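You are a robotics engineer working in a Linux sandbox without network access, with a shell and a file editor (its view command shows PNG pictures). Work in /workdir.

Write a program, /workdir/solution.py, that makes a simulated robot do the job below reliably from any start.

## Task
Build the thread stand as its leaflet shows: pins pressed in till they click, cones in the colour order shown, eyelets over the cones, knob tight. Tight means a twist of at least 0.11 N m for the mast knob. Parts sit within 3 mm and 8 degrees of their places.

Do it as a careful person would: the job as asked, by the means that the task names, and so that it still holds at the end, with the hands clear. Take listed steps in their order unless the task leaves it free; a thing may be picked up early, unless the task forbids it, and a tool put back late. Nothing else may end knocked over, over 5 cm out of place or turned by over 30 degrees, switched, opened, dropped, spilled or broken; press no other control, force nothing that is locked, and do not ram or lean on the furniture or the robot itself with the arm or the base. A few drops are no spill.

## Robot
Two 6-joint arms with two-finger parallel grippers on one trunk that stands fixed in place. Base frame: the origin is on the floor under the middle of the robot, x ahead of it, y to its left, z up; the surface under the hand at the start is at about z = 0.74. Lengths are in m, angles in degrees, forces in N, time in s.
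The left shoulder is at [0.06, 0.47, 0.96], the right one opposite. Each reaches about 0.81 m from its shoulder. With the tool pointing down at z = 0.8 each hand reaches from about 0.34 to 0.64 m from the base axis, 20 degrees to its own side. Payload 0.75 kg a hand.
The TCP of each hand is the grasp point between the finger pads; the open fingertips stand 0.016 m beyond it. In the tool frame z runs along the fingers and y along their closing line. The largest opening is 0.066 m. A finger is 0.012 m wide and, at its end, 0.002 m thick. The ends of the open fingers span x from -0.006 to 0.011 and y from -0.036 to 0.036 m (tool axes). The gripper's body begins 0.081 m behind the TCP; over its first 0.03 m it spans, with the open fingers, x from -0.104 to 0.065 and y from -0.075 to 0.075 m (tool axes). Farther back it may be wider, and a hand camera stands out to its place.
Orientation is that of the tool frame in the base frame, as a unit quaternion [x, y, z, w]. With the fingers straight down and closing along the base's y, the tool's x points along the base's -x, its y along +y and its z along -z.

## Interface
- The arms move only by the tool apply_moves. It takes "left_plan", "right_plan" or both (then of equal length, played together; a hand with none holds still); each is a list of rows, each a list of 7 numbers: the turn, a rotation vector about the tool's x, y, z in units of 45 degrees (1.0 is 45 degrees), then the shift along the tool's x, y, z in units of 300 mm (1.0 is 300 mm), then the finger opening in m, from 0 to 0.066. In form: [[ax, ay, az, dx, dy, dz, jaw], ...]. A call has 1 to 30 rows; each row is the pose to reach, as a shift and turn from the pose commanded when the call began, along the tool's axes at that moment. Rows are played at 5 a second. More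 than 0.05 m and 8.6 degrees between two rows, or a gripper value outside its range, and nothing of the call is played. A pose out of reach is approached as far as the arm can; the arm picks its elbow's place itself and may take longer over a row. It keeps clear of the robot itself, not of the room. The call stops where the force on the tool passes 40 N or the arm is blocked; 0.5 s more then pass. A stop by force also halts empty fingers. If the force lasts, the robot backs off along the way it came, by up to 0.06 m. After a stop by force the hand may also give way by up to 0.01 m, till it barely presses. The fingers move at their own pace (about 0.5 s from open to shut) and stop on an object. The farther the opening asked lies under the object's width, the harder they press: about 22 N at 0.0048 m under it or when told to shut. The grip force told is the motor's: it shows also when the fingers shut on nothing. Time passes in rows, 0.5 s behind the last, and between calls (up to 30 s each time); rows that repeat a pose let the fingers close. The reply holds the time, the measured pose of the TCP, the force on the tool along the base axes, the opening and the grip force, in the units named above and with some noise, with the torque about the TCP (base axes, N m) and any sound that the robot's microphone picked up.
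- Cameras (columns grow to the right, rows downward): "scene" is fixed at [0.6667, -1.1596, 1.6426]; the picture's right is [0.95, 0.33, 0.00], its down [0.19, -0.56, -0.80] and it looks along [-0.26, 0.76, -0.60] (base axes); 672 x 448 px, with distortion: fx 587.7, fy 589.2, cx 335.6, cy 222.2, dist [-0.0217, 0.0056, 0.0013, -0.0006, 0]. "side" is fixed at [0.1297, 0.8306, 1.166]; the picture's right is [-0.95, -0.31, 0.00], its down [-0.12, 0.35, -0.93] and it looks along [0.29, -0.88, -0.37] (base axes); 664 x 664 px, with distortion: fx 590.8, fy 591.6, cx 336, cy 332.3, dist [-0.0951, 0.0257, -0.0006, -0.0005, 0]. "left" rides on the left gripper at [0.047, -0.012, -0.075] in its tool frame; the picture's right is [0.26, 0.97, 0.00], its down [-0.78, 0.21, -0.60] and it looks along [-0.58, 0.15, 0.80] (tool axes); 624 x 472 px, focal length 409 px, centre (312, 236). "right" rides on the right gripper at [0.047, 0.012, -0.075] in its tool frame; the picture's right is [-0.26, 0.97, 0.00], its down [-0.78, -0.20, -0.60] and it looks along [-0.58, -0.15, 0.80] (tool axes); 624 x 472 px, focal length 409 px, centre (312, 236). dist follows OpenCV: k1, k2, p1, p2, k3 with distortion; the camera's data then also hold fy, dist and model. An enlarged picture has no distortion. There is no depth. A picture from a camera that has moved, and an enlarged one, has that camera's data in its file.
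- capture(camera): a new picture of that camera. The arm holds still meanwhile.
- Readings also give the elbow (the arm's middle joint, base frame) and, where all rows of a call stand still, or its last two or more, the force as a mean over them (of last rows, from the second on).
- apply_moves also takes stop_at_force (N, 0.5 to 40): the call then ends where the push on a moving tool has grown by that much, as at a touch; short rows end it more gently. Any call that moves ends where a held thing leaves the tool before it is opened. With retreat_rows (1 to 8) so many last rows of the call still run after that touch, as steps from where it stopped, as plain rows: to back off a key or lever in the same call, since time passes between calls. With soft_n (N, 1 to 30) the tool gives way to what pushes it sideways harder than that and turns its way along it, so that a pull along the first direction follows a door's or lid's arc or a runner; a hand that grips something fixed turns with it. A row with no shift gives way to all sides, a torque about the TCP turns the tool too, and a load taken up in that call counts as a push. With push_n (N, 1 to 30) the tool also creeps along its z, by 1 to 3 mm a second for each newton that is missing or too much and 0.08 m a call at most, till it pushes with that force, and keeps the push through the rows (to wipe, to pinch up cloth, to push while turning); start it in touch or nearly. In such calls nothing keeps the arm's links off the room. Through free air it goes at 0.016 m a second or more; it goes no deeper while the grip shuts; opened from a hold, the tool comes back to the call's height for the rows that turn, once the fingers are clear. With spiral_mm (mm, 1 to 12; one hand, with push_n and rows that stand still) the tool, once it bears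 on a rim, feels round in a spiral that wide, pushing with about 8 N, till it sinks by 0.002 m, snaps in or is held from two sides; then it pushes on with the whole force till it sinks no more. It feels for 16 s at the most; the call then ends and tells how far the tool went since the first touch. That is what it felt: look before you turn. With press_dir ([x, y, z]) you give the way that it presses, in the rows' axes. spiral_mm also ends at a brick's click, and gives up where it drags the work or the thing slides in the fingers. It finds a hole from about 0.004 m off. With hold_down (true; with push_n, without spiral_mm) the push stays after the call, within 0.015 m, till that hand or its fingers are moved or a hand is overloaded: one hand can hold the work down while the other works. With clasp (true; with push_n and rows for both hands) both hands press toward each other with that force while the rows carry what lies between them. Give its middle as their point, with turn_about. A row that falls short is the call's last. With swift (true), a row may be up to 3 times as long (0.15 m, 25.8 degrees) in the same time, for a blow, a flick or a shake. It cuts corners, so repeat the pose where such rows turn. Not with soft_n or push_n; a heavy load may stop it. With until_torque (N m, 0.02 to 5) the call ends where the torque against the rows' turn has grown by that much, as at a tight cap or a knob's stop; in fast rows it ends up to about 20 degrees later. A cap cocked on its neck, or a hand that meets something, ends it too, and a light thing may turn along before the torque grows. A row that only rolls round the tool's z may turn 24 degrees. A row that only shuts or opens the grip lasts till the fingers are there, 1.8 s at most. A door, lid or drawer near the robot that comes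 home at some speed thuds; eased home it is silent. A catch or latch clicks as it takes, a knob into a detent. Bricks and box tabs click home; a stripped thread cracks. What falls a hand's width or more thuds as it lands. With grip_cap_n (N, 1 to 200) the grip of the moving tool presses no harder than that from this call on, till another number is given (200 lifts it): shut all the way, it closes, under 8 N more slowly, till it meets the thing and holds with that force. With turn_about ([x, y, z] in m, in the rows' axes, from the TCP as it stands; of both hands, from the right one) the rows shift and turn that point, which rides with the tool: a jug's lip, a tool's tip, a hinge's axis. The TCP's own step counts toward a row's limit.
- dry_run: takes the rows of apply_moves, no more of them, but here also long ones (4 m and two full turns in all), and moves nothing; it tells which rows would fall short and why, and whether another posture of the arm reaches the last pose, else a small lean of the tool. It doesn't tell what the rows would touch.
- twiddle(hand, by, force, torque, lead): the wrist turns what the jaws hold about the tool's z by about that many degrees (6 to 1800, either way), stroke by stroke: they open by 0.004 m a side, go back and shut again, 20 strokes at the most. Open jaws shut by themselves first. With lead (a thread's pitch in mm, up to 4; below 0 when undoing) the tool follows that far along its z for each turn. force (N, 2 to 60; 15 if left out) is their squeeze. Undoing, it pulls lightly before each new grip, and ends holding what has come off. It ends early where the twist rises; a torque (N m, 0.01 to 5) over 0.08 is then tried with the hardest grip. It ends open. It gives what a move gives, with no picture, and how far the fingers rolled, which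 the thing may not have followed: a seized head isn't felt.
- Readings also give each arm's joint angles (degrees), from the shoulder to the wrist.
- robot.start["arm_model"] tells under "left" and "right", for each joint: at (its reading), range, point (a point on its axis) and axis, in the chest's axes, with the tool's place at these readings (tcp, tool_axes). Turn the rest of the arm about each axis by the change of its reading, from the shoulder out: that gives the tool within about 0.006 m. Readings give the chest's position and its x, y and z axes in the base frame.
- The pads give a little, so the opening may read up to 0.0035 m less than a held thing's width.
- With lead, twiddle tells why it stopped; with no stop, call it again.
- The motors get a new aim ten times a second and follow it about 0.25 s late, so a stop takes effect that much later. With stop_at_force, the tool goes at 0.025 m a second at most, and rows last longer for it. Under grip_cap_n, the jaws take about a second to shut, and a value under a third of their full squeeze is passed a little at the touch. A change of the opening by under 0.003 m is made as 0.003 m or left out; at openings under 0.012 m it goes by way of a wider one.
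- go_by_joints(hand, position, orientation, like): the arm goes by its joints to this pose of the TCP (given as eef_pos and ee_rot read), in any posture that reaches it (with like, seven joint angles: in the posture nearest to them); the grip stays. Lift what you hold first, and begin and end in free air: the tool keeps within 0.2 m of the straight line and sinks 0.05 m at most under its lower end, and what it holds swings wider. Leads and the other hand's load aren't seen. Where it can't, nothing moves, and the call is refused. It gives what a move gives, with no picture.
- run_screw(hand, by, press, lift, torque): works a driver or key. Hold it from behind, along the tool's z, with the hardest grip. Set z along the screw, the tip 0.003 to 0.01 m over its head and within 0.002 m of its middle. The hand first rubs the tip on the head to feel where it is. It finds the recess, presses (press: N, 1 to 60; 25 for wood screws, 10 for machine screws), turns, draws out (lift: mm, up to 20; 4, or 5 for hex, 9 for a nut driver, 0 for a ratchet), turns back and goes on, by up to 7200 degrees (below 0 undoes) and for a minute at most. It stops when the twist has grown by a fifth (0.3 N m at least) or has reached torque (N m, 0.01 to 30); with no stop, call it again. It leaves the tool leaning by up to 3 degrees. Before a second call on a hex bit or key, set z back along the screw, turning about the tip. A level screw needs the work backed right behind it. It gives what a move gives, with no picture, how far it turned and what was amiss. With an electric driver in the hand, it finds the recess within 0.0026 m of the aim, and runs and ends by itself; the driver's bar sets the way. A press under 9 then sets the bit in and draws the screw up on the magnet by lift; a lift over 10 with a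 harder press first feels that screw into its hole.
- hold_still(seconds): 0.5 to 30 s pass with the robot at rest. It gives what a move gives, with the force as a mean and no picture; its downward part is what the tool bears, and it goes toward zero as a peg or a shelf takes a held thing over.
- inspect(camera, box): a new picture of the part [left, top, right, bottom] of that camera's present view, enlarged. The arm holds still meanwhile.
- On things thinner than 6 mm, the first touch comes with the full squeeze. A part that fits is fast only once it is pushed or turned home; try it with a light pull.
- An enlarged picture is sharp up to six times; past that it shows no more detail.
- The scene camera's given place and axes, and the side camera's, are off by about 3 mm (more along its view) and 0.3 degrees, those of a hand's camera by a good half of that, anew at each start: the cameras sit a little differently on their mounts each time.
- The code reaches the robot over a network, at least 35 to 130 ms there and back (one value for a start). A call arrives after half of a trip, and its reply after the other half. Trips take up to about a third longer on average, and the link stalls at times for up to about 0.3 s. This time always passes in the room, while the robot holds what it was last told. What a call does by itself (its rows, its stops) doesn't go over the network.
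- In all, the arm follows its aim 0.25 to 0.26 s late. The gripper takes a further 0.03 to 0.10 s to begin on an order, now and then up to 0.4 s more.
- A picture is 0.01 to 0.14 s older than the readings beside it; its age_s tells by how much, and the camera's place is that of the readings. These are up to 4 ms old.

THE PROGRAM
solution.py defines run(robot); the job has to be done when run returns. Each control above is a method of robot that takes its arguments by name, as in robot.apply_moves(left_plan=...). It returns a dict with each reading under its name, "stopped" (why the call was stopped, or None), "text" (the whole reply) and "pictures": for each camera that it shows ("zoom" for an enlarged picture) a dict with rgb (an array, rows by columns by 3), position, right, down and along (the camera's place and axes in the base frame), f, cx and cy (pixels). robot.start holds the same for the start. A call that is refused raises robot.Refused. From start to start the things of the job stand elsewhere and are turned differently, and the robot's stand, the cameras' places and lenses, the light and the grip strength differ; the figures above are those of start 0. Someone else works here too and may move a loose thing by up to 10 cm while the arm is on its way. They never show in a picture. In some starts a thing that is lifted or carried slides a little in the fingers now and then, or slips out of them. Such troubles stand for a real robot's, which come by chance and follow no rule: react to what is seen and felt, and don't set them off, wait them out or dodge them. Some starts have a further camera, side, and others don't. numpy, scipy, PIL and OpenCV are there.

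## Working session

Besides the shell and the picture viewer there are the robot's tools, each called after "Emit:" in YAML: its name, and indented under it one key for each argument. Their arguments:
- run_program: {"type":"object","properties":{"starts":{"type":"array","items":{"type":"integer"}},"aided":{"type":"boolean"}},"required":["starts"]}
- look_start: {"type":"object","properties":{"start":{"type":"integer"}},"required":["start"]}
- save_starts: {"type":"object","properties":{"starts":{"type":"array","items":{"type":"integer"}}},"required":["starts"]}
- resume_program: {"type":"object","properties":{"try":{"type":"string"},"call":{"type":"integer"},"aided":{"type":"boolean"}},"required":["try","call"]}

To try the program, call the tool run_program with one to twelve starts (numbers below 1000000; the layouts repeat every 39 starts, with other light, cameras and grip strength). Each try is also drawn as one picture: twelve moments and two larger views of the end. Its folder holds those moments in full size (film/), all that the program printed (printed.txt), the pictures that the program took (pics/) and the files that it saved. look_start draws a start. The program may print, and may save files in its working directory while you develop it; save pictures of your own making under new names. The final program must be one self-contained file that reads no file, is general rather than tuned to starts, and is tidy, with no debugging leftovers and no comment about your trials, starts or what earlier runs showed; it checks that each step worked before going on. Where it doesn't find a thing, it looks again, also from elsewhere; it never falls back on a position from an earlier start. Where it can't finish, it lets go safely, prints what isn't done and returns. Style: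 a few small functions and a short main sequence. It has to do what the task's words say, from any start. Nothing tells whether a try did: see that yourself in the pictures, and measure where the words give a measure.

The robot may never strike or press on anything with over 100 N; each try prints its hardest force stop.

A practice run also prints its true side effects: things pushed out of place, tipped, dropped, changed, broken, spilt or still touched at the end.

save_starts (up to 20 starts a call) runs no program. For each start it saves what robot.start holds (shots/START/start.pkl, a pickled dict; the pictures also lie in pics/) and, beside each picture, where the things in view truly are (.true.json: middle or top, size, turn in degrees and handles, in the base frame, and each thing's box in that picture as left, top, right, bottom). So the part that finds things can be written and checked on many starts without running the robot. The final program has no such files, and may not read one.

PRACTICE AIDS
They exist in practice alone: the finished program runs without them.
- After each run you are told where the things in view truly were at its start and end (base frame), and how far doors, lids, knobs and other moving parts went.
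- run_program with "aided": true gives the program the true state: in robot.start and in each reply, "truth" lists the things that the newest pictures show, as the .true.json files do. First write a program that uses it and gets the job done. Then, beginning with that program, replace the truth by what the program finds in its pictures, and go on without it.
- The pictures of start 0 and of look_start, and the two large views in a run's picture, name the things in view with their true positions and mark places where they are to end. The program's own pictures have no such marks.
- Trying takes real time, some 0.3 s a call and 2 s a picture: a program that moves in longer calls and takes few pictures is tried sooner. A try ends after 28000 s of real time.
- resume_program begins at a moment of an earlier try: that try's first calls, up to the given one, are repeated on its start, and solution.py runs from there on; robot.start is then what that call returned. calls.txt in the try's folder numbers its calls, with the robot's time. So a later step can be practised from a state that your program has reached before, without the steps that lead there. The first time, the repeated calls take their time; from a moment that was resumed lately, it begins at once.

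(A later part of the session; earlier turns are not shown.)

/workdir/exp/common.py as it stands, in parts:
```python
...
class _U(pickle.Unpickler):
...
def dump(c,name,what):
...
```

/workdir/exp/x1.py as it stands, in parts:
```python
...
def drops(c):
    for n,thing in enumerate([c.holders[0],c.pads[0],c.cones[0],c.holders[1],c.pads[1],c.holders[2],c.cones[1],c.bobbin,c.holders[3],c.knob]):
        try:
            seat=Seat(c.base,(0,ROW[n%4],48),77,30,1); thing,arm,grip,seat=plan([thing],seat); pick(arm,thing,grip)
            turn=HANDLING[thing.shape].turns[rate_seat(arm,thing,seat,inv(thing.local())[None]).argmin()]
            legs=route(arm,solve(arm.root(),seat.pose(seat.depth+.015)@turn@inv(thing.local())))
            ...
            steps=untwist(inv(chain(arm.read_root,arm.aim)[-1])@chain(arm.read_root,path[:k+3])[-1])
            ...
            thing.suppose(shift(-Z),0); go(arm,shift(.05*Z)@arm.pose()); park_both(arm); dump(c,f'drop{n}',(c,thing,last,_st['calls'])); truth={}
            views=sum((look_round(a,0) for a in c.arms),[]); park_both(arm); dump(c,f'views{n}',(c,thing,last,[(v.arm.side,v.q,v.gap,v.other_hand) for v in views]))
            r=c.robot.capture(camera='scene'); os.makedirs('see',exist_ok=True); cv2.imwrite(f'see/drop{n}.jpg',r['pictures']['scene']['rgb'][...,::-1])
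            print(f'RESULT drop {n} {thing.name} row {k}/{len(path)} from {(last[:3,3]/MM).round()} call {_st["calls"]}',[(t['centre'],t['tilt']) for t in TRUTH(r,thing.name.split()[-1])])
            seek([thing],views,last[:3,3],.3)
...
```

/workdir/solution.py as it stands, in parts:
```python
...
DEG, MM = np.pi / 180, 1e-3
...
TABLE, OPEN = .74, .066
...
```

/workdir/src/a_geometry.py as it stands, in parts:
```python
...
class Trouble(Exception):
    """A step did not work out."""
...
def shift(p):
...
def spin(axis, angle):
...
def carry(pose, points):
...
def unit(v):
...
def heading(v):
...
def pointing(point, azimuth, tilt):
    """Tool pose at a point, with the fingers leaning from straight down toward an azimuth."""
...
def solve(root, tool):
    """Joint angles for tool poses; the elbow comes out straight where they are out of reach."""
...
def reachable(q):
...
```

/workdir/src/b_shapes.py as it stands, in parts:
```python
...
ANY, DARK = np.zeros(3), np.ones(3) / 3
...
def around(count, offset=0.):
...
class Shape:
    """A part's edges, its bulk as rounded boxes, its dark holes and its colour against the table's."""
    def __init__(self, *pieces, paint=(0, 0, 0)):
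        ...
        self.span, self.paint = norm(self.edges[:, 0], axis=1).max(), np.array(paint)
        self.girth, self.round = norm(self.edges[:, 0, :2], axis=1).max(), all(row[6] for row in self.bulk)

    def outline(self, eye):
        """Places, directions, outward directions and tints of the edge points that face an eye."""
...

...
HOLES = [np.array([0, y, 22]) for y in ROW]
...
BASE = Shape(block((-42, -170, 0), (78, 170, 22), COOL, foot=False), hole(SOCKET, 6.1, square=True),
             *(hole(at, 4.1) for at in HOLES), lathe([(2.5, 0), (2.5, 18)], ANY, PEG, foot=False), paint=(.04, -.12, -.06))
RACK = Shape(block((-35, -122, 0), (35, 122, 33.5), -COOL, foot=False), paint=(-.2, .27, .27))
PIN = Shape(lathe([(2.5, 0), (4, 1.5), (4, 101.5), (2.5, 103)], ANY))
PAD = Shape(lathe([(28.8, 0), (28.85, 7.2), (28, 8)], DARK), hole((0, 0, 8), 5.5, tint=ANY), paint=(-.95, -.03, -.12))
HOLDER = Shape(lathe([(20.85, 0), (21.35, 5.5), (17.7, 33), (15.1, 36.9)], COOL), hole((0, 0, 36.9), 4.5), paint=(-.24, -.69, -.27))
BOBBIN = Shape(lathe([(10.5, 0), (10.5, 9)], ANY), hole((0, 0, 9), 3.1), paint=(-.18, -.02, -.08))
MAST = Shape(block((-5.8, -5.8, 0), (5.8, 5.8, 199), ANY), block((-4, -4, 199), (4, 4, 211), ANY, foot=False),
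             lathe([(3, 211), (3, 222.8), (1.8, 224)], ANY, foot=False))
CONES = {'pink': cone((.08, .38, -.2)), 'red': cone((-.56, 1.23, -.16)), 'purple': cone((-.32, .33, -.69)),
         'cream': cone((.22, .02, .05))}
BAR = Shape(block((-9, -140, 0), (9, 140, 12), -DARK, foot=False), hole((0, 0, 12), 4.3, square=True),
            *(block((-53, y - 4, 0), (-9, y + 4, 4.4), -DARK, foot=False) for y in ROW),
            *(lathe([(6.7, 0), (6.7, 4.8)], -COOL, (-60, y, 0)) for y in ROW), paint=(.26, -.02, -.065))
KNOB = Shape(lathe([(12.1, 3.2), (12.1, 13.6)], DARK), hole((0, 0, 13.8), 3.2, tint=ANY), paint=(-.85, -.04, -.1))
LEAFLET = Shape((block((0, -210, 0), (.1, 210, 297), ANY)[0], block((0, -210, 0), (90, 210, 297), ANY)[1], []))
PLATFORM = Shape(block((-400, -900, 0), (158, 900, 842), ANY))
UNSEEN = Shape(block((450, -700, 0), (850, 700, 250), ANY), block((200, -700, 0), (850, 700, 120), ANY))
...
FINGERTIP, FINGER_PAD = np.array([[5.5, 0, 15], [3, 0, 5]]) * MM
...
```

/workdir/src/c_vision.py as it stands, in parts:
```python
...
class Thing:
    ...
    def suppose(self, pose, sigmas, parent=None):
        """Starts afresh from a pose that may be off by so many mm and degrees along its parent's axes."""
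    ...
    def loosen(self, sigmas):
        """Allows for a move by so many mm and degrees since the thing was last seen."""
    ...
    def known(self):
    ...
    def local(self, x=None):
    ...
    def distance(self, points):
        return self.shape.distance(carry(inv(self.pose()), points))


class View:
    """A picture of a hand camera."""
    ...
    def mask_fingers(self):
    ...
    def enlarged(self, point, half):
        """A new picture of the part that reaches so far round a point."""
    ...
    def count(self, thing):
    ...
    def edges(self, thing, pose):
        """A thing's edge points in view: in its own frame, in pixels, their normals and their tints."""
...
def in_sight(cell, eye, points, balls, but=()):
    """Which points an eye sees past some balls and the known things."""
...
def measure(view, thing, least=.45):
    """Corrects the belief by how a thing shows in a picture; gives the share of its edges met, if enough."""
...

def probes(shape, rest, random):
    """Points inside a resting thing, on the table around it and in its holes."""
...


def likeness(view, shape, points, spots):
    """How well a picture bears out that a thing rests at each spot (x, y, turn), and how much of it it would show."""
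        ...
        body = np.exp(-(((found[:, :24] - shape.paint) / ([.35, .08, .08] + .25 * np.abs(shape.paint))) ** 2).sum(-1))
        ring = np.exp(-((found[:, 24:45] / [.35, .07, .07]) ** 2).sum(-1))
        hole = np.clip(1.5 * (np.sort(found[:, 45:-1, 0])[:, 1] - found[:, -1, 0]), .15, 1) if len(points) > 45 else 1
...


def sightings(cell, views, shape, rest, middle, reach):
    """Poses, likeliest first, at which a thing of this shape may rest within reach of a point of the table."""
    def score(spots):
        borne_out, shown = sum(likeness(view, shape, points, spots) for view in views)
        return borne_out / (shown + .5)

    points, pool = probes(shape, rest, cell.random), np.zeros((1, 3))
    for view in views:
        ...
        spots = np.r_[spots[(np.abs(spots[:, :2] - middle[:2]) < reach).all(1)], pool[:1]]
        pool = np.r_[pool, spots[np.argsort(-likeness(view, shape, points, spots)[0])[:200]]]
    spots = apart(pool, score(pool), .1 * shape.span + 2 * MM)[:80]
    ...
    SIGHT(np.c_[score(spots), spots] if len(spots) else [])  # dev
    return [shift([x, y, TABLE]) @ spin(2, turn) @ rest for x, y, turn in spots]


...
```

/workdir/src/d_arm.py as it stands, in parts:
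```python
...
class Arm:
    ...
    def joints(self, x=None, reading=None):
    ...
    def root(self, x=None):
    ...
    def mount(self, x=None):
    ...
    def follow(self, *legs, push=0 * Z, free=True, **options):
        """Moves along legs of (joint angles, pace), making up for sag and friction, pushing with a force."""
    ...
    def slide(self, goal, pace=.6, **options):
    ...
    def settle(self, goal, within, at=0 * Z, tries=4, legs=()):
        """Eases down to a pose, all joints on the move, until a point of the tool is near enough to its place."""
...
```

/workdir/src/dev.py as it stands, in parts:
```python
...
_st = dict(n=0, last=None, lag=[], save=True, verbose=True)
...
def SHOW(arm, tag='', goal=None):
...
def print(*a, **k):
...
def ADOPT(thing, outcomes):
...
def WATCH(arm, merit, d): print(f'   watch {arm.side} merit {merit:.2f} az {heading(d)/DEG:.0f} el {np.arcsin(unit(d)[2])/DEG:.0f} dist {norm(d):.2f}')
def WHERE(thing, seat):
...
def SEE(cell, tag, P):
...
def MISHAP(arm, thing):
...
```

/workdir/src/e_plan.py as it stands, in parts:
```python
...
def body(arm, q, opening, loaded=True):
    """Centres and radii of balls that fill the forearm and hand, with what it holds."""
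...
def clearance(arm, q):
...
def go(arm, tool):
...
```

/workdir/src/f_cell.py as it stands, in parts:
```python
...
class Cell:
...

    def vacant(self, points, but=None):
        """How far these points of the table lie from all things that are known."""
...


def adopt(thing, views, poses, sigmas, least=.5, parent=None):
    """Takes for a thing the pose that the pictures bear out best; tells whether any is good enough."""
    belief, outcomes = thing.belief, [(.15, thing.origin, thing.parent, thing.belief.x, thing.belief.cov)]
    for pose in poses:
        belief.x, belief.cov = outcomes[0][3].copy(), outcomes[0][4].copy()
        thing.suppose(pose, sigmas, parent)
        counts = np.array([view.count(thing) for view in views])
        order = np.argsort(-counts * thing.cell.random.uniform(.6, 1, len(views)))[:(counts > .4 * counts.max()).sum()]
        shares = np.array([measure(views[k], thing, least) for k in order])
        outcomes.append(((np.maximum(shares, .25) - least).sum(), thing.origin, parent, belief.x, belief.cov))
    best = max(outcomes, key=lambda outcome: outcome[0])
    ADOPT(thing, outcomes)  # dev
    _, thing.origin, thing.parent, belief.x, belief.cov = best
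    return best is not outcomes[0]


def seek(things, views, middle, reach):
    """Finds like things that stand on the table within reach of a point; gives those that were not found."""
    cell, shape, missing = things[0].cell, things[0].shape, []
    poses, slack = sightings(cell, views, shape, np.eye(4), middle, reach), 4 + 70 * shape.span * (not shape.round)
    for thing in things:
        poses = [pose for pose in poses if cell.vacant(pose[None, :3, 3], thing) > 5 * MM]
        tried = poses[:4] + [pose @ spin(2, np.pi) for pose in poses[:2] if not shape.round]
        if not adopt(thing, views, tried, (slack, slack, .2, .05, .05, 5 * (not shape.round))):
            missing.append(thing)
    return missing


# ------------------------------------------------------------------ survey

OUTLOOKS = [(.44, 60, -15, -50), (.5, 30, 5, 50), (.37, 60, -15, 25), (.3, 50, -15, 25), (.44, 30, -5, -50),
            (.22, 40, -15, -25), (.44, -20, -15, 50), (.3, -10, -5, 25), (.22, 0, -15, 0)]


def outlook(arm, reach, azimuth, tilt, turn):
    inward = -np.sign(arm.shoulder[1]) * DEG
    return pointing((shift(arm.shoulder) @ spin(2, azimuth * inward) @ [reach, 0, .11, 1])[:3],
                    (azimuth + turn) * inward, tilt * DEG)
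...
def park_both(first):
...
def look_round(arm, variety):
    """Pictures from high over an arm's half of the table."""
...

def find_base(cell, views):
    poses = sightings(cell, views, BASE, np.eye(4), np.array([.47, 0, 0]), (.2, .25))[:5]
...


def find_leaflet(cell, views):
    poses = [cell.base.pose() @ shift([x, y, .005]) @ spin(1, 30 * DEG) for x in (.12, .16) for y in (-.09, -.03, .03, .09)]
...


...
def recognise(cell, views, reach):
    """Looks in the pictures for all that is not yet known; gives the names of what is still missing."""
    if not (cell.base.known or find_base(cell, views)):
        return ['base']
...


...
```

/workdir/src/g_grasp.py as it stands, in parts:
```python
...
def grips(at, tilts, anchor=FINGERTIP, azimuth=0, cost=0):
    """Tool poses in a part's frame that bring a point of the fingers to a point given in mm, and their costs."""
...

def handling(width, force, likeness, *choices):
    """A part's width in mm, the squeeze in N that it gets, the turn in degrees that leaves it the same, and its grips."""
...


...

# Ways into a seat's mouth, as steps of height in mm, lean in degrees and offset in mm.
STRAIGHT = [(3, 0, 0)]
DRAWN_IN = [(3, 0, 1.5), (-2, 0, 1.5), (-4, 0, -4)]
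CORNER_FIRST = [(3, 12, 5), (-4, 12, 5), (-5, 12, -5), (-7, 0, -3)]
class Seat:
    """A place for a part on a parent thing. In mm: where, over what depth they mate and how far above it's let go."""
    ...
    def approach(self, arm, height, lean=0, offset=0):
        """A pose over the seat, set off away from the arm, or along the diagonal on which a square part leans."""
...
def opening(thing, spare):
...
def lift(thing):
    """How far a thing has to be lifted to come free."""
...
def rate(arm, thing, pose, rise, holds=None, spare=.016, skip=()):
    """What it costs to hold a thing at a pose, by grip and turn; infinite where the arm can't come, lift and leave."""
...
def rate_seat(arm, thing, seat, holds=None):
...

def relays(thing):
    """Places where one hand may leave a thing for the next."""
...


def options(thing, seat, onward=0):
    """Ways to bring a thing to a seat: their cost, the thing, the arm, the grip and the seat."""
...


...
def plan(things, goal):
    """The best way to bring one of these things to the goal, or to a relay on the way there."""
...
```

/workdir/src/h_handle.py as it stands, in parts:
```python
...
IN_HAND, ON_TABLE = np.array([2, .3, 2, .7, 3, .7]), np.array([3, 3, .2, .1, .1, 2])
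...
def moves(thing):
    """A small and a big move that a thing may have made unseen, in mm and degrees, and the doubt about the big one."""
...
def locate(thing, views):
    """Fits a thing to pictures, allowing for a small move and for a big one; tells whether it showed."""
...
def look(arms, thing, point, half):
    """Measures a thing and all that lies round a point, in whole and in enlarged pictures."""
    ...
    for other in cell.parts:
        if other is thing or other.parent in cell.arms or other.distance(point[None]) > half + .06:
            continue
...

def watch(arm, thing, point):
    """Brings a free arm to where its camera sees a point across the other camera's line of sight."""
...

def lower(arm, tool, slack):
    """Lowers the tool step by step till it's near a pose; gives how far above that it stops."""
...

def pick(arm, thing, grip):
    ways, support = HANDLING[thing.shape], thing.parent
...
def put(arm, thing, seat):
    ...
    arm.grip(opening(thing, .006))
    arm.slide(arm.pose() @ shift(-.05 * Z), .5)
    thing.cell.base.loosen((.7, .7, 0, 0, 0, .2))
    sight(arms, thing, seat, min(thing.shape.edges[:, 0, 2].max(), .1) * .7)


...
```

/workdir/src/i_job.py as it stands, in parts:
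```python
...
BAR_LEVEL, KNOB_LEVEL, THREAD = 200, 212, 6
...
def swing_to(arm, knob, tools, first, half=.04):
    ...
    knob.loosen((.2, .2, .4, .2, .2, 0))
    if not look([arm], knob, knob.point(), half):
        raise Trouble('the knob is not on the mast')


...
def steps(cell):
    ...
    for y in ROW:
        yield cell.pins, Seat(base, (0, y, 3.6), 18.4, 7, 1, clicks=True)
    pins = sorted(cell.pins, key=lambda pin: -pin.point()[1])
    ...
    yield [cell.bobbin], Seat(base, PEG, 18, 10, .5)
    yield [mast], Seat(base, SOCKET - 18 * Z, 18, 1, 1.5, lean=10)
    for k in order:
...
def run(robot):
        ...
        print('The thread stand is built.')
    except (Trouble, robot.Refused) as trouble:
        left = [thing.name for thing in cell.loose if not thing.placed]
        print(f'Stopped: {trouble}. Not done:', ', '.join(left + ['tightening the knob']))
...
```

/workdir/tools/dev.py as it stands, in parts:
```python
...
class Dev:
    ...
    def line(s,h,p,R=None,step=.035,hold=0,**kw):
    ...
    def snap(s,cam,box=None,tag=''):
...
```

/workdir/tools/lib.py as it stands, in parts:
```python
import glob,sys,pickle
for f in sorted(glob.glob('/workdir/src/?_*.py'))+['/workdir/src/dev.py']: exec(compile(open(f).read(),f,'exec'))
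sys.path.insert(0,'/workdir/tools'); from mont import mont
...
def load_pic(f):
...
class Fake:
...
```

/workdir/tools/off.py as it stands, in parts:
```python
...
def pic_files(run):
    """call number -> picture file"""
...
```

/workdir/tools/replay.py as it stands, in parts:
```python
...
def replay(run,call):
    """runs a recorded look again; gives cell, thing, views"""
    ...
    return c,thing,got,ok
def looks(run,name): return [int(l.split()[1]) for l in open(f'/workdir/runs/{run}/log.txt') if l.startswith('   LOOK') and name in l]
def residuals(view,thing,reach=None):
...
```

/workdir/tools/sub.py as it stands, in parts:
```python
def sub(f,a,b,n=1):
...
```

```bash
cd /workdir; cat > /tmp/e4.py <<'E'
exec(open('tools/sub.py').read())
def cut(f,a,b,new):
    s=open(f).read(); i=s.index(a); j=s.index(b,i) if b else len(s); open(f,'w').write(s[:i]+new+s[j:])
# shapes
sub('src/b_shapes.py','''    def outline(self, eye):''','''    def resting(self, tilt):
        """Its pose on a level when it has tipped over by so many degrees."""
        points = carry(spin(1, tilt * DEG), self.edges[:, 0])
        return shift(-np.r_[points[:, :2].mean(0), points[:, 2].min()] * bool(tilt)) @ spin(1, tilt * DEG)

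    def outline(self, eye):''')
sub('src/b_shapes.py','''        self.girth, self.round =''','''        self.middle = (self.edges[:, 0].min(0) + self.edges[:, 0].max(0)) / 2 / MM
        self.girth, self.round =''')
cut('src/c_vision.py','def probes(','def likeness(','''def probes(shape, rest, level, random):
    """Points inside a resting thing, on the level around it and in its holes."""
    cloud = random.uniform(shape.edges[:, 0].min(0), shape.edges[:, 0].max(0), (3000, 3))
    inside = carry(rest, cloud[shape.distance(cloud) < -2 * MM])
    cloud = random.uniform(-1, 1, (60000, 3)) * (shape.span + .02) * (X + Y)
    gap = np.min([shape.distance(carry(inv(rest), cloud + Z * z)) for z in (4 * MM, 20 * MM)], 0)
    holes = carry(rest, shape.holes) if len(shape.holes) == 7 and rest[2, 2] > .9 else np.zeros((0, 3))
    return np.r_[inside[:24], cloud[np.argsort(np.abs(gap - 5 * MM - .1 * shape.span))[:21]], holes] + level * Z


''')
sub('src/c_vision.py',"def likeness(view, shape, points, spots):","def likeness(view, shape, ground, points, spots):")
sub('src/c_vision.py',"((found[:, 24:45] / [.35, .07, .07]) ** 2)","(((found[:, 24:45] - ground.paint * (Y + Z)) / [.35, .07, .07]) ** 2)")
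sub('src/c_vision.py','''def sightings(cell, views, shape, rest, middle, reach):
    """Poses, likeliest first, at which a thing of this shape may rest within reach of a point of the table."""''','''def sightings(cell, views, shape, middle, reach, tilt=0, ground=TABLETOP):
    """Poses, likeliest first, at which a thing of this shape may rest on some ground within reach of a point."""''')
sub('src/c_vision.py',"sum(likeness(view, shape, points, spots) for view in views)","sum(likeness(view, shape, ground, points, spots) for view in views)")
sub('src/c_vision.py',"    points, pool = probes(shape, rest, cell.random), np.zeros((1, 3))","    rest, level = shape.resting(tilt), 2 * ground.bulk[0, 2]\n    points, pool = probes(shape, rest, level, cell.random), np.zeros((1, 3))")
sub('src/c_vision.py',"-likeness(view, shape, points, spots)[0]","-likeness(view, shape, ground, points, spots)[0]")
sub('src/c_vision.py',"shift([x, y, TABLE]) @ spin(2, turn)","shift([x, y, TABLE + level]) @ spin(2, turn)")
sub('src/b_shapes.py',"PLATFORM = Shape(","TABLETOP = Shape(block((0, 0, -1), (1, 1, 1), ANY))\nPLATFORM = Shape(")
cut('src/f_cell.py','def adopt(','# ------------------------------------------------------------------ survey','''def adopt(thing, views, poses, sigmas, least=.5, parent=None):
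    """Takes for a thing the pose that the pictures bear out best; tells whether any is good enough."""
    belief, outcomes = thing.belief, [(.15, thing.origin, thing.parent, thing.belief.x, thing.belief.cov)]
    twins = [other for other in thing.cell.parts if other.shape is thing.shape and other is not thing]
    for pose in poses:
        belief.x, belief.cov = outcomes[0][3].copy(), outcomes[0][4].copy()
        thing.suppose(pose, sigmas, parent)
        counts = np.array([view.count(thing) for view in views])
        order = np.argsort(-counts * thing.cell.random.uniform(.6, 1, len(views)))[:(counts > .4 * counts.max()).sum()]
        shares = np.array([measure(views[k], thing, least) for k in order])
        if all(twin.distance(thing.point(thing.shape.middle)) > 0 for twin in twins):
            outcomes.append(((np.maximum(shares, .25) - least).sum(), thing.origin, parent, belief.x, belief.cov))
    best = max(outcomes, key=lambda outcome: outcome[0])
    ADOPT(thing, outcomes)  # dev
    _, thing.origin, thing.parent, belief.x, belief.cov = best
    return best is not outcomes[0]


def seek(things, views, middle, reach):
    """Finds like things that stand on the table within reach of a point."""
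    cell, shape = things[0].cell, things[0].shape
    poses, slack = sightings(cell, views, shape, middle, reach), 4 + 70 * shape.span * (not shape.round)
    for thing in things:
        poses = [pose for pose in poses if cell.vacant(pose[None, :3, 3], thing) > 5 * MM]
        tried = poses[:4] + [pose @ spin(2, np.pi) for pose in poses[:2] if not shape.round]
        adopt(thing, views, tried, (slack, slack, .2, .05, .05, 5 * (not shape.round)))


def seek_block(thing, views, near, reach):
    """Finds the base or the rack within reach of a pose, facing the same way as that."""
    flip = shift(2 * thing.shape.bulk[0, 0] * X) @ spin(2, np.pi)
    poses = sightings(thing.cell, views, thing.shape, near[:3, 3], reach)[:5]
    poses = [pose if pose[:3, 0] @ near[:3, 0] > 0 else pose @ flip for pose in poses]
    return adopt(thing, views, poses, (25, 25, .2, .02, .02, 4), .6)


''')
cut('src/f_cell.py','def find_base(','def find_leaflet(','')
sub('src/f_cell.py',"find_base(cell, views))","seek_block(cell.base, views, shift(.47 * X), (.2, .25)))")
sub('src/c_vision.py',"        return self.shape.distance(carry(inv(self.pose()), points))","        return self.shape.distance(carry(inv(self.pose()), np.atleast_2d(points)))")
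# handling table
cut('src/g_grasp.py','def handling(','# Ways into','''def handling(width, force, likeness, tilts, *choices):
    """A part's width in mm, its squeeze in N, the turn that leaves it the same, the tilts at which it rests, its grips."""
    poses, costs = map(np.array, zip(*sum(choices, [])))
    turns = spin(2, np.arange(0, 360, likeness) * DEG)
    return SimpleNamespace(width=width * MM, force=force, turns=turns, tilts=tilts, grips=poses, costs=costs)


LOW_TILTS, LIFT = (12, 24, 33, 41, 48, -32), .045
HANDLING = {
    PIN: handling(8, 200, 12, [90], grips((0, 0, 52), (28, 37, 46, 55), FINGER_PAD), grips((0, 0, 64), (62, 70), cost=.5)),
    PAD: handling(58, 5, 8, [0], grips((0, 0, 4.4), LOW_TILTS), grips((-6, 0, 4.4), (41, 50), cost=2)),
    HOLDER: handling(39, 15, 8, [0, 97.6, 180], grips((0, 0, 22), LOW_TILTS, FINGER_PAD),
                     grips((0, 0, 24), (52, 58), cost=.5), grips((0, 0, 20), (70, 85, -110, -128), FINGER_PAD, cost=3)),
    BOBBIN: handling(21, 12, 4, [0, 90], grips((0, 0, 4.4), (*LOW_TILTS, 37)), grips((0, 0, 4.4), (55, 90), cost=3)),
    MAST: handling(12, 200, 90, [90], grips((0, 0, 140), (28, 37, 46, 55), FINGER_PAD),
                   grips((0, 0, 110), (62, 70), cost=.5)),
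    BAR: handling(18, 200, 360, [0], *(grips((0, y, 4.6), LOW_TILTS, azimuth=azimuth, cost=(y / 45) ** 2)
                                       for y in (0, -24, 24, -66, 66) for azimuth in (90, -90))),
    KNOB: handling(24, 15, 4, [0, 90], grips((0, 0, 6.5), LOW_TILTS), grips((0, 0, 8), (55, 90), cost=3)),
    **dict.fromkeys(CONES.values(), handling(45, 15, 12, [0, 94.5], grips((0, 0, 86), (*LOW_TILTS, 56), FINGER_PAD),
                                             grips((0, 0, 62), (50, 65, 85, -110), FINGER_PAD, cost=3)))}


''')
cut('src/g_grasp.py','def relays(','def options(','''def free_spots(thing, rest, count):
    """Some seats on the table before the base, with room round a thing that rests there."""
    cell = thing.cell
    seats = [Seat(cell.rest, (x, y, 0), turned=rest) for x in (-100, -140, -180) for y in range(-200, 201, 40)]
    outlines = carry(np.array([seat.pose() for seat in seats]), thing.shape.edges[::7, 0])
    on_table = carry(inv(cell.rest.pose()), outlines)[..., 0].min(1) > -.225
    room = np.minimum(cell.vacant(outlines, thing).min(1), .04) * on_table
    merit = room - .05 * np.abs(outlines[..., 1].mean(1)) + cell.random.uniform(0, .004, len(seats))
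    return [seats[k] for k in np.argsort(-merit)[:count] if room[k] > .015]


def relays(thing):
    """Places where a thing may be left for the other hand or for another grip."""
    cell, shape = thing.cell, thing.shape
    if shape is PIN:
        seats = [Seat(cell.base, at - 13 * Z, 13, 2, 1.5, DRAWN_IN) for at in HOLES]
        return [seat for seat in seats if min(norm(pin.point() - seat.pose()[:3, 3]) for pin in cell.pins) > .02]
    rests = [spin(2, turn * DEG) @ shape.resting(tilt) for tilt in HANDLING[shape].tilts[:1 + (thing.pose()[2, 2] < .7)]
             for turn in range(0, 360, 360 if shape.round and not tilt else 45)]
    return [seat for rest in rests for seat in free_spots(thing, rest, 10 if len(rests) == 1 else 3)]


''')
cut('src/h_handle.py','def watch(','def lower(','''def watch(arm, thing, point, across):
    """Brings a free arm to where its camera sees a point across the line of sight that an arm's camera has now."""
    cell, other, count, arm.jaw = arm.cell, arm.other, 600, OPEN
    turn, tilt, distance, right, down = cell.random.uniform((-1, -.2, .15, -.14, -.4), (1, 1.1, .36, .14, .15), (count, 5)).T
    tools = pointing(0 * Z, heading(point - arm.shoulder) + turn, tilt)
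    cameras, rays = tools @ arm.mount(), unit(np.c_[right, down, np.ones(count)])
    tools = shift(point - carry(cameras, (rays * distance[:, None])[:, None])[:, 0]) @ tools
    q = solve(arm.root(), tools)
    fine = reachable(q)
    fine[fine] = clearance(arm, q[fine]) > .04
    eyes, hand = (tools @ arm.mount())[fine, :3, 3], body(other, other.joints(), other.gap, loaded=False)
    marks = point + np.concatenate([around(5) * .008 + Z * z for z in (.001, .012, .024)])
    crossed = unit(point - (across.pose() @ across.mount())[:3, 3])
    merits = [in_sight(cell, eye, marks, hand, [thing]).mean() * norm(np.cross(crossed, unit(point - eye))) ** 2
              * (1 - .5 * unit(point - eye)[2] ** 2) / (.2 + norm(point - eye)) for eye in eyes]
    for k in np.argsort(merits)[:-4:-1]:
        with suppress(Trouble):
            go(arm, tools[fine][k])
            WATCH(arm, merits[k], eyes[k] - point)  # dev
            return True
    return False


''')
cut('src/h_handle.py','def pick(',None,'''def draw_out(arm, thing, hold):
    """Lifts a gripped thing free; puts it back if the rack or the base that it stood in comes along."""
    start, support, stood, height = arm.pose(), thing.parent, thing.local(), lift(thing)
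    wedges = thing.shape in (PIN, MAST) and support in (thing.cell.rack, thing.cell.base)
    thing.suppose(start @ inv(hold), IN_HAND, arm)
    if not arm.slide(shift(height * Z) @ start, .12 if wedges else .35, free=False):
        raise Trouble(f'the {thing.name} could not be lifted')
    if wedges and (view := arm.snap()).count(support) > 60 and not locate(support, [view]):
        if lower(arm, start, 2 * MM) < 4 * MM:
            thing.suppose(support.pose() @ stood, 1, support)
        raise Trouble(f'the {support.name} came along')
    thing.seat = None


def pick(arm, thing, grip):
    ways = HANDLING[thing.shape]
    hold = ways.turns[rate(arm, thing, thing.pose(), lift(thing), ways.grips[[grip]]).argmin()] @ ways.grips[grip]
    arm.jaw = opening(thing, .016)
    go(arm, thing.pose() @ hold @ shift(-.05 * Z))
    thing.loosen(ON_TABLE * (thing.pose()[2, 3] < TABLE + .003))
    look([arm], thing, (thing.pose() @ hold)[:3, 3], .03 + ways.width / 2)
    tool = thing.pose() @ hold
    arm.settle(shift(.012 * Z) @ tool, (1.5 * MM, 5 * MM), legs=[(arm.line(shift(.017 * Z) @ tool), .5)])
    if lower(arm, shift(-.5 * MM * Z) @ tool, 1.5 * MM) > 4.5 * MM:
        raise Trouble(f'the fingers do not get round the {thing.name}')
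    SEE(thing.cell, 'before grip', tool[:3, 3])  # dev
    arm.grip(0, grip_cap_n=ways.force)
    SHOW(arm, 'gripped')  # dev
    if not .7 * ways.width - MM < arm.gap < 1.1 * ways.width + 2 * MM:
        raise Trouble(f'the {thing.name} was missed')
    draw_out(arm, thing, ways.grips[grip])


def sight(arms, thing, seat, height):
    """Measures a held thing against its seat, from a second side if its own hand can't see it there; gives its offset."""
    point, half = seat.pose(height)[:3, 3], .018 + HANDLING[thing.shape].width / 2
    look(arms, thing, point, half)
    if seat.lean and arms[1:] and watch(arms[1], thing, point, arms[1]):
        WHERE(thing, seat)  # dev
        view = arms[1].snap()
        for view, part in product([view, view.enlarged(point, half)], [seat.parent, thing]):
            measure(view, part, .4)
    WHERE(thing, seat)  # dev
    return (thing.pose() - seat.pose())[:3, 3]


def enter(arms, thing, seat, tool):
    """Sets a held thing just over its seat and lowers it, and again, a little aside, where it rests on a rim."""
    arm, height, foot, way = arms[0], seat.depth, thing.local()[:3, 3], seat.way
    for attempt in range(12):
        sight(arms, thing, seat, height + .006)
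        hover, nudge = tool(height + .015, way[0][1]), shift(arm.cell.random.normal(0, .15 * MM * attempt, 3) * (X + Y))
        if (np.abs(hover - arm.pose())[:3] > [.08, .08, .08, .012]).any():
            arm.settle(hover, (4 * MM, 6 * MM), foot)
            continue
        path = [nudge @ tool(height + rise * MM, lean, offset) for rise, lean, offset in way]
        arm.settle(path[0], (seat.play, 3.5 * MM), foot)
        if path[1:]:
            arm.follow((np.concatenate([arm.line(end, start) for start, end in pairwise(path)]), .06), free=False)
        SEE(thing.cell, 'over mouth', seat.pose(height)[:3, 3])  # dev
        if lower(arm, nudge @ tool(max(height - 8 * MM, seat.drop)), 2 * MM) < 6 * MM and not seat.depth:
            return
        offset = sight(arms, thing, seat, height)
        if seat.depth and offset[2] < max(height - 3.5 * MM, seat.drop + 3 * MM) and norm(offset[:2]) < seat.play + 1.5 * MM:
            height, way = seat.drop + lower(arm, tool(seat.drop), 2 * MM), STRAIGHT
            if height < max(seat.drop + 4 * MM, seat.depth - .022):
                return
            if height > seat.depth - 3.5 * MM:
                height, way = seat.depth, seat.way
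        arm.slide(tool(height + .012, way[0][1]), .3)
    raise Trouble(f'the {thing.name} does not go in')


def press(arm, thing, tool):
    """Presses down harder and harder, until the thing clicks."""
    for force in range(8, 40, 4):
        if arm.clicked or not arm.slide(shift(min((arm.pose() - tool)[2, 3], 0) * Z) @ tool, .08, push=-force * Z, free=False):
            break
        SHOW(arm, f'press {force}', tool)  # dev
    arm.slide(shift(2 * MM * Z) @ arm.pose(), .08, free=False)
    if not arm.clicked:
        raise Trouble(f'the {thing.name} did not click')


def put(arm, thing, seat):
    def tool(height, lean=0, offset=0):
        return seat.approach(arm, height, lean, offset) @ turn @ inv(thing.local())

    ways = HANDLING[thing.shape]
    turn = ways.turns[rate_seat(arm, thing, seat, inv(thing.local())[None]).argmin()]
    go(arm, tool(seat.depth + .015, seat.lean))
    arms = [arm, arm.other] if seat.depth and watch(arm.other, thing, seat.pose(seat.depth)[:3, 3], arm) else [arm]
    thing.seat, arm.clicked = seat, False
    enter(arms, thing, seat, tool)
    if seat.clicks:
        press(arm, thing, tool(0))
    SEE(thing.cell, 'lowered', seat.pose()[:3, 3])  # dev
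    thing.suppose(seat.pose(), (1, 1, 1.5, .5, .5, 1) if seat.depth else ON_TABLE, seat.parent)
    arm.grip(max(opening(thing, .006), arm.gap + .006))
    arm.slide(arm.pose() @ shift(-.05 * Z), .5)
    look(arms, thing, thing.point(np.minimum(1.4 * thing.shape.middle, 70) * Z), .018 + ways.width / 2)
    WHERE(thing, seat)  # dev


def take_stock(arm, variety=0):
    """Looks over an arm's half of the table, and follows the base and the rack if they have moved; gives the pictures."""
    views = look_round(arm, variety)
    for block in (arm.cell.base, arm.cell.rack):
        showing = sorted(views, key=lambda view: -view.count(block))[:4]
        if sum(view.count(block) for view in showing) > 200 and not locate(block, showing):
            seek_block(block, views, block.pose(), .15)
    return views


def spot(thing, views, middle, reach):
    """Finds a thing that may have fallen: upright or tipped, on the table, the base or the rack, flat or askew."""
    cell, shape, poses = thing.cell, thing.shape, []
    for tilt, ground in product(HANDLING[shape].tilts, (TABLETOP, BASE, RACK)):
        found = sightings(cell, views, shape, middle, reach, tilt, ground)
        poses += [pose for pose in found if cell.room(carry(pose, shape.middle[None] * MM), thing) > 0][:2]
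    slack = 4 + 70 * shape.span * (not shape.round)
    return any(adopt(thing, views, poses, (slack, slack, *sigmas, 8), .55) for sigmas in [(.3, .2, .2), (6, 8, 8)])


def find_again(thing, seat):
    """Looks from above for a thing that is not where it was thought to be: at its seat, then ever farther off."""
    cell, last, views = thing.cell, thing.point(), []
    thing.suppose(shift(-Z), 0)
    for variety, reach in [(0, .2), (1, .4), (1, .9)]:
        for arm in sorted(cell.arms, key=lambda arm: norm(arm.shoulder - last)):
            views += take_stock(arm, variety)
            mated = [seat.pose(height) for height in np.arange(0, seat.depth, .012)]
            thing.seat = seat if adopt(thing, views, mated, (1, 1, 4, 2, 2, 1), parent=seat.parent) else None
            if thing.seat or spot(thing, views, last, reach):
                return
    raise Trouble(f'the {thing.name} is lost')


def get_clear(arm, thing):
    """Takes a hand straight out of a seat with what it holds, or back from what it has lost, and then up."""
    if arm.held and arm.gap < .6 * HANDLING[thing.shape].width:
        thing.suppose(thing.pose(), 0)
    if not arm.held:
        arm.grip(max(opening(thing, .016), arm.gap))
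        arm.slide(arm.pose() @ shift(-.03 * Z), .5)
    elif thing.seat:
        arm.slide(shift(lift(thing) * Z) @ arm.pose(), .12, free=False)
        thing.seat = None
    for height in (.1, .05):
        with suppress(Trouble):
            return go(arm, shift(height * Z) @ arm.pose())


def recover(arm, thing, seat):
    """Gets clear after a mishap, and finds out where things are now."""
    get_clear(arm, thing)
    if arm.held:
        thing.loosen(moves(thing)[1])
        take_stock(arm.other)
        return
    park_both(arm)
    if thing.parent is thing.cell.rack:
        take_stock(arm)
    else:
        find_again(thing, thing.seat or seat)


def install(things, goal):
    """Brings one of these like things to a seat, by way of a relay if need be, and tries again after a mishap."""
    things = [thing for thing in things if not thing.placed]
    for _ in range(10):
        thing, arm, grip, seat = plan(things, goal)
        try:
            if thing.parent is not arm:
                pick(arm, thing, grip)
            put(arm, thing, seat)
            park_both(arm.other)
        except Trouble as trouble:
            print(f'Trying again: {trouble}.')
            MISHAP(arm, thing)  # dev
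            recover(arm, thing, seat)
        if thing.seat is goal and (thing.pose() - goal.pose())[2, 3] < 3 * MM and (arm.clicked or not goal.clicks):
            if goal.depth:
                thing.placed = True
                thing.suppose(goal.pose(), (goal.play / MM / 4, goal.play / MM / 4, .1, .3, .3, 1), goal.parent)
            return
        things = [thing]
    raise Trouble(f'the {things[0].name} is not in its place')
''')
cut('src/f_cell.py','    def vacant(','def adopt(','''    def room(self, points, but):
        """How far these points lie from all other things that are known."""
        return np.min([thing.distance(points) for thing in self.parts if thing is not but], 0)

    def vacant(self, points, but):
        """The room that there is on the table under these points."""
        return self.room(points * (X + Y) + (TABLE + 5 * MM) * Z, but)


''')
sub('src/h_handle.py',"other.distance(point[None])","other.distance(point)")
sub('src/i_job.py',"18.4, 7, 1, clicks=True)","18.4, 7, 1.5, DRAWN_IN, clicks=True)")
sub('src/i_job.py',"18, 1, 1.5, lean=10)","18, 1, 1.5, CORNER_FIRST)")
sub('src/i_job.py','''    if not look([arm], knob, knob.point(), half):
        raise Trouble('the knob is not on the mast')
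''','''    look([arm], knob, knob.point(), half)
''')
sub('src/i_job.py',"""    except (Trouble, robot.Refused) as trouble:
""","""    except Exception as trouble:
        CRASH(trouble)  # dev
""")
sub('src/i_job.py',"""    arm.slide(arm.pose() @ shift(-.05 * Z), .5)


# ---""","""    print('SKEW', error / DEG, 'h', knob.local()[2, 3] / MM - KNOB_LEVEL)  # dev
    arm.slide(arm.pose() @ shift(-.05 * Z), .5)


# ---""")
open('src/dev.py','a').write('''def CRASH(t):
    if type(t).__name__ == 'Done': raise t
    if not isinstance(t, Trouble):
        import traceback; print('Trying CRASH', traceback.format_exc())
''')
E
python /tmp/e4.py; cat > tools/drops.py <<'E'
exec(open('/workdir/tools/replay.py').read())
import ast,time
def load_drop(run,n):
    def ld(name):
        u=_U(open(f'/workdir/runs/{run}/{name}','rb')); u.robot=Fake(int(run.split('start')[1])); return u.load()
    c,thing,last,info=ld(f'views{n}'); call=ld(f'drop{n}')[3]; files=pic_files(run); side={a.side:a for a in c.arms}; views=[]
    for (s,q,gap,hand),k in zip(info,[k for k in files if k>call]):
        assert s in files[k]; v=View(side[s],load_pic(files[k])); v.gap,v.other_hand=gap,hand; v.mask_fingers(); views.append(v)
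    l=next(l for l in open(f'/workdir/runs/{run}/log.txt') if l.startswith(f'RESULT drop {n} '))
    truth=ast.literal_eval(l[l.index('call'):].split(' ',2)[2])
    for a in c.arms: a.clicked=False
    return c,thing,last[:3,3],views,truth
DROPS=[(f'045_start{s}',n) for s in (2,6,12,27) for n in range(10) if os.path.exists(f'/workdir/runs/045_start{s}/views{n}')]
E
cat > /tmp/t5.py <<'E'
exec(open('/workdir/tools/drops.py').read())
_st.update(verbose=False,locate=False,adopt=False,plans=False)
for run,n in DROPS[int(sys.argv[1])::2]:
    c,t,last,views,truth=load_drop(run,n); t0=time.time(); near=min(c.arms,key=lambda a:norm(a.shoulder-last))
    for k,vs in enumerate([[v for v in views if v.arm is near],views]):
        if ok:=spot(t,vs,last,.2+.2*k): break
    p=t.point(t.shape.middle); best=min(truth,key=lambda x:norm(p-x[0])) if truth else None
    print(run[9:],n,t.name,'FOUND' if ok else 'lost',k,(p/MM).round(),'tilt',round(np.arccos(t.pose()[2,2])/DEG),'true',best and (((p-best[0])/MM).round().tolist(),best[1]),f'{time.time()-t0:.0f}s',flush=True)
    dump(c,f'/tmp/found_{run}_{n}',(c,t,ok))
E
(timeout 570 python /tmp/t5.py 1 > /tmp/o1 2>&1 &); timeout 570 python /tmp/t5.py 0; sleep 5; cat /tmp/o1
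```

```text
2 0 cone holder FOUND 0 [ 493. -117.  780.] tilt 0 true ([-4.0, 0.0, -1.0], 0) 5s
2 2 pink cone FOUND 0 [497. 147. 797.] tilt 0 true ([-4.0, 2.0, 2.0], 0) 5s
2 4 felt pad FOUND 0 [ 271. -247.  744.] tilt 0 true ([-4.0, 1.0, -0.0], 0) 3s
2 6 red cone FOUND 0 [691. 262. 798.] tilt 0 true ([-6.0, 2.0, 3.0], 0) 4s
2 8 cone holder FOUND 0 [ 490. -115.  781.] tilt 0 true ([-5.0, 2.0, -0.0], 0) 7s
6 0 cone holder FOUND 1 [ 366. -201.  759.] tilt 98 true ([2.0, -1.0, 0.0], 98) 26s
6 2 pink cone FOUND 0 [573. 193. 798.] tilt 0 true ([3.0, -3.0, 3.0], 0) 5s
6 4 felt pad FOUND 0 [ 418. -344.  744.] tilt 0 true ([1.0, -2.0, -0.0], 0) 3s
6 6 red cone FOUND 1 [491. 294. 765.] tilt 95 true ([3.0, -0.0, -0.0], 94) 19s
6 8 cone holder FOUND 0 [430. 120. 781.] tilt 0 true ([4.0, -2.0, -0.0], 0) 6s
12 0 cone holder FOUND 0 [ 428. -206.  759.] tilt 96 true ([-3.0, 0.0, -0.0], 98) 9s
12 2 pink cone FOUND 0 [472. 464. 798.] tilt 0 true ([-4.0, -1.0, 3.0], 0) 5s
12 4 felt pad FOUND 0 [322.  26. 744.] tilt 0 true ([-2.0, 1.0, -0.0], 0) 2s
12 6 red cone FOUND 0 [485.  42. 820.] tilt 0 true ([-3.0, 0.0, 3.0], 0) 5s
12 8 cone holder FOUND 0 [ 462. -105.  781.] tilt 0 true None 8s
27 0 cone holder FOUND 0 [ 384. -317.  758.] tilt 180 true None 8s
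27 2 pink cone FOUND 0 [587. 180. 798.] tilt 0 true None 4s
27 4 felt pad FOUND 0 [ 521. -124.  773.] tilt 4 true ([2.0, 7.0, -1.0], 0) 3s
27 7 bobbin FOUND 0 [410.  39. 745.] tilt 0 true ([-1.0, 3.0, -0.0], 0) 5s
27 9 knob FOUND 0 [478. -69. 770.] tilt 0 true None 4s
2 1 felt pad FOUND 1 [ 451. -286.  751.] tilt 4 true ([-4.0, 2.0, -1.0], 180) 13s
2 3 cone holder FOUND 0 [ 493. -115.  781.] tilt 0 true ([-4.0, 2.0, -0.0], 0) 7s
2 5 cone holder FOUND 0 [ 490. -117.  781.] tilt 0 true ([-4.0, 1.0, -0.0], 0) 6s
2 7 bobbin FOUND 0 [544. -79. 744.] tilt 0 true ([-5.0, 1.0, -1.0], 0) 5s
2 9 knob FOUND 0 [ 426. -129.  770.] tilt 0 true None 5s
6 1 felt pad FOUND 0 [ 447. -112.  766.] tilt 0 true ([2.0, -1.0, -0.0], 0) 2s
6 3 cone holder FOUND 0 [351. -74. 758.] tilt 97 true ([2.0, -1.0, -1.0], 98) 11s
6 5 cone holder FOUND 0 [ 651. -289.  759.] tilt 0 true ([2.0, -4.0, -0.0], 0) 7s
6 7 bobbin FOUND 0 [397. -57. 762.] tilt 67 true ([101.0, -137.0, 12.0], 90) 6s
6 9 knob FOUND 0 [364. -35. 748.] tilt 0 true None 4s
12 1 felt pad FOUND 0 [ 470. -178.  744.] tilt 0 true ([-4.0, 0.0, -0.0], 0) 3s
12 3 cone holder FOUND 0 [ 462. -105.  781.] tilt 0 true ([-4.0, 1.0, -0.0], 0) 7s
12 5 cone holder FOUND 0 [368. -21. 758.] tilt 0 true ([-2.0, -0.0, -1.0], 0) 6s
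12 7 bobbin FOUND 0 [607. -44. 745.] tilt 0 true None 5s
12 9 knob FOUND 0 [565.  92. 771.] tilt 0 true None 4s
27 1 felt pad FOUND 0 [ 513. -227.  751.] tilt 3 true None 3s
27 3 cone holder FOUND 0 [ 379. -104.  759.] tilt 0 true None 8s
27 6 red cone FOUND 1 [550. 219. 764.] tilt 95 true ([-3.0, 2.0, 0.0], 94) 18s
```

```bash
cd /workdir; ls; wc -l src/*; ls runs | tail -20
```

```text
build.py
exp
pics
runs
shots
solution.py
src
src_old1
src_old2
src_old3
src_old4
src_old5
src_old6
start0
tools
view
  162 src/a_geometry.py
  147 src/b_shapes.py
  285 src/c_vision.py
  165 src/d_arm.py
   61 src/dev.py
   82 src/e_plan.py
  146 src/f_cell.py
  146 src/g_grasp.py
  276 src/h_handle.py
  143 src/i_job.py
 1613 total
043_start23
043_start28
043_start36
043_start38
043_start5
043_start8
043_start9
044_start20
045_start0
045_start11
045_start12
045_start2
045_start20
045_start27
045_start34
045_start36
045_start38
045_start5
045_start6
045_start9
```

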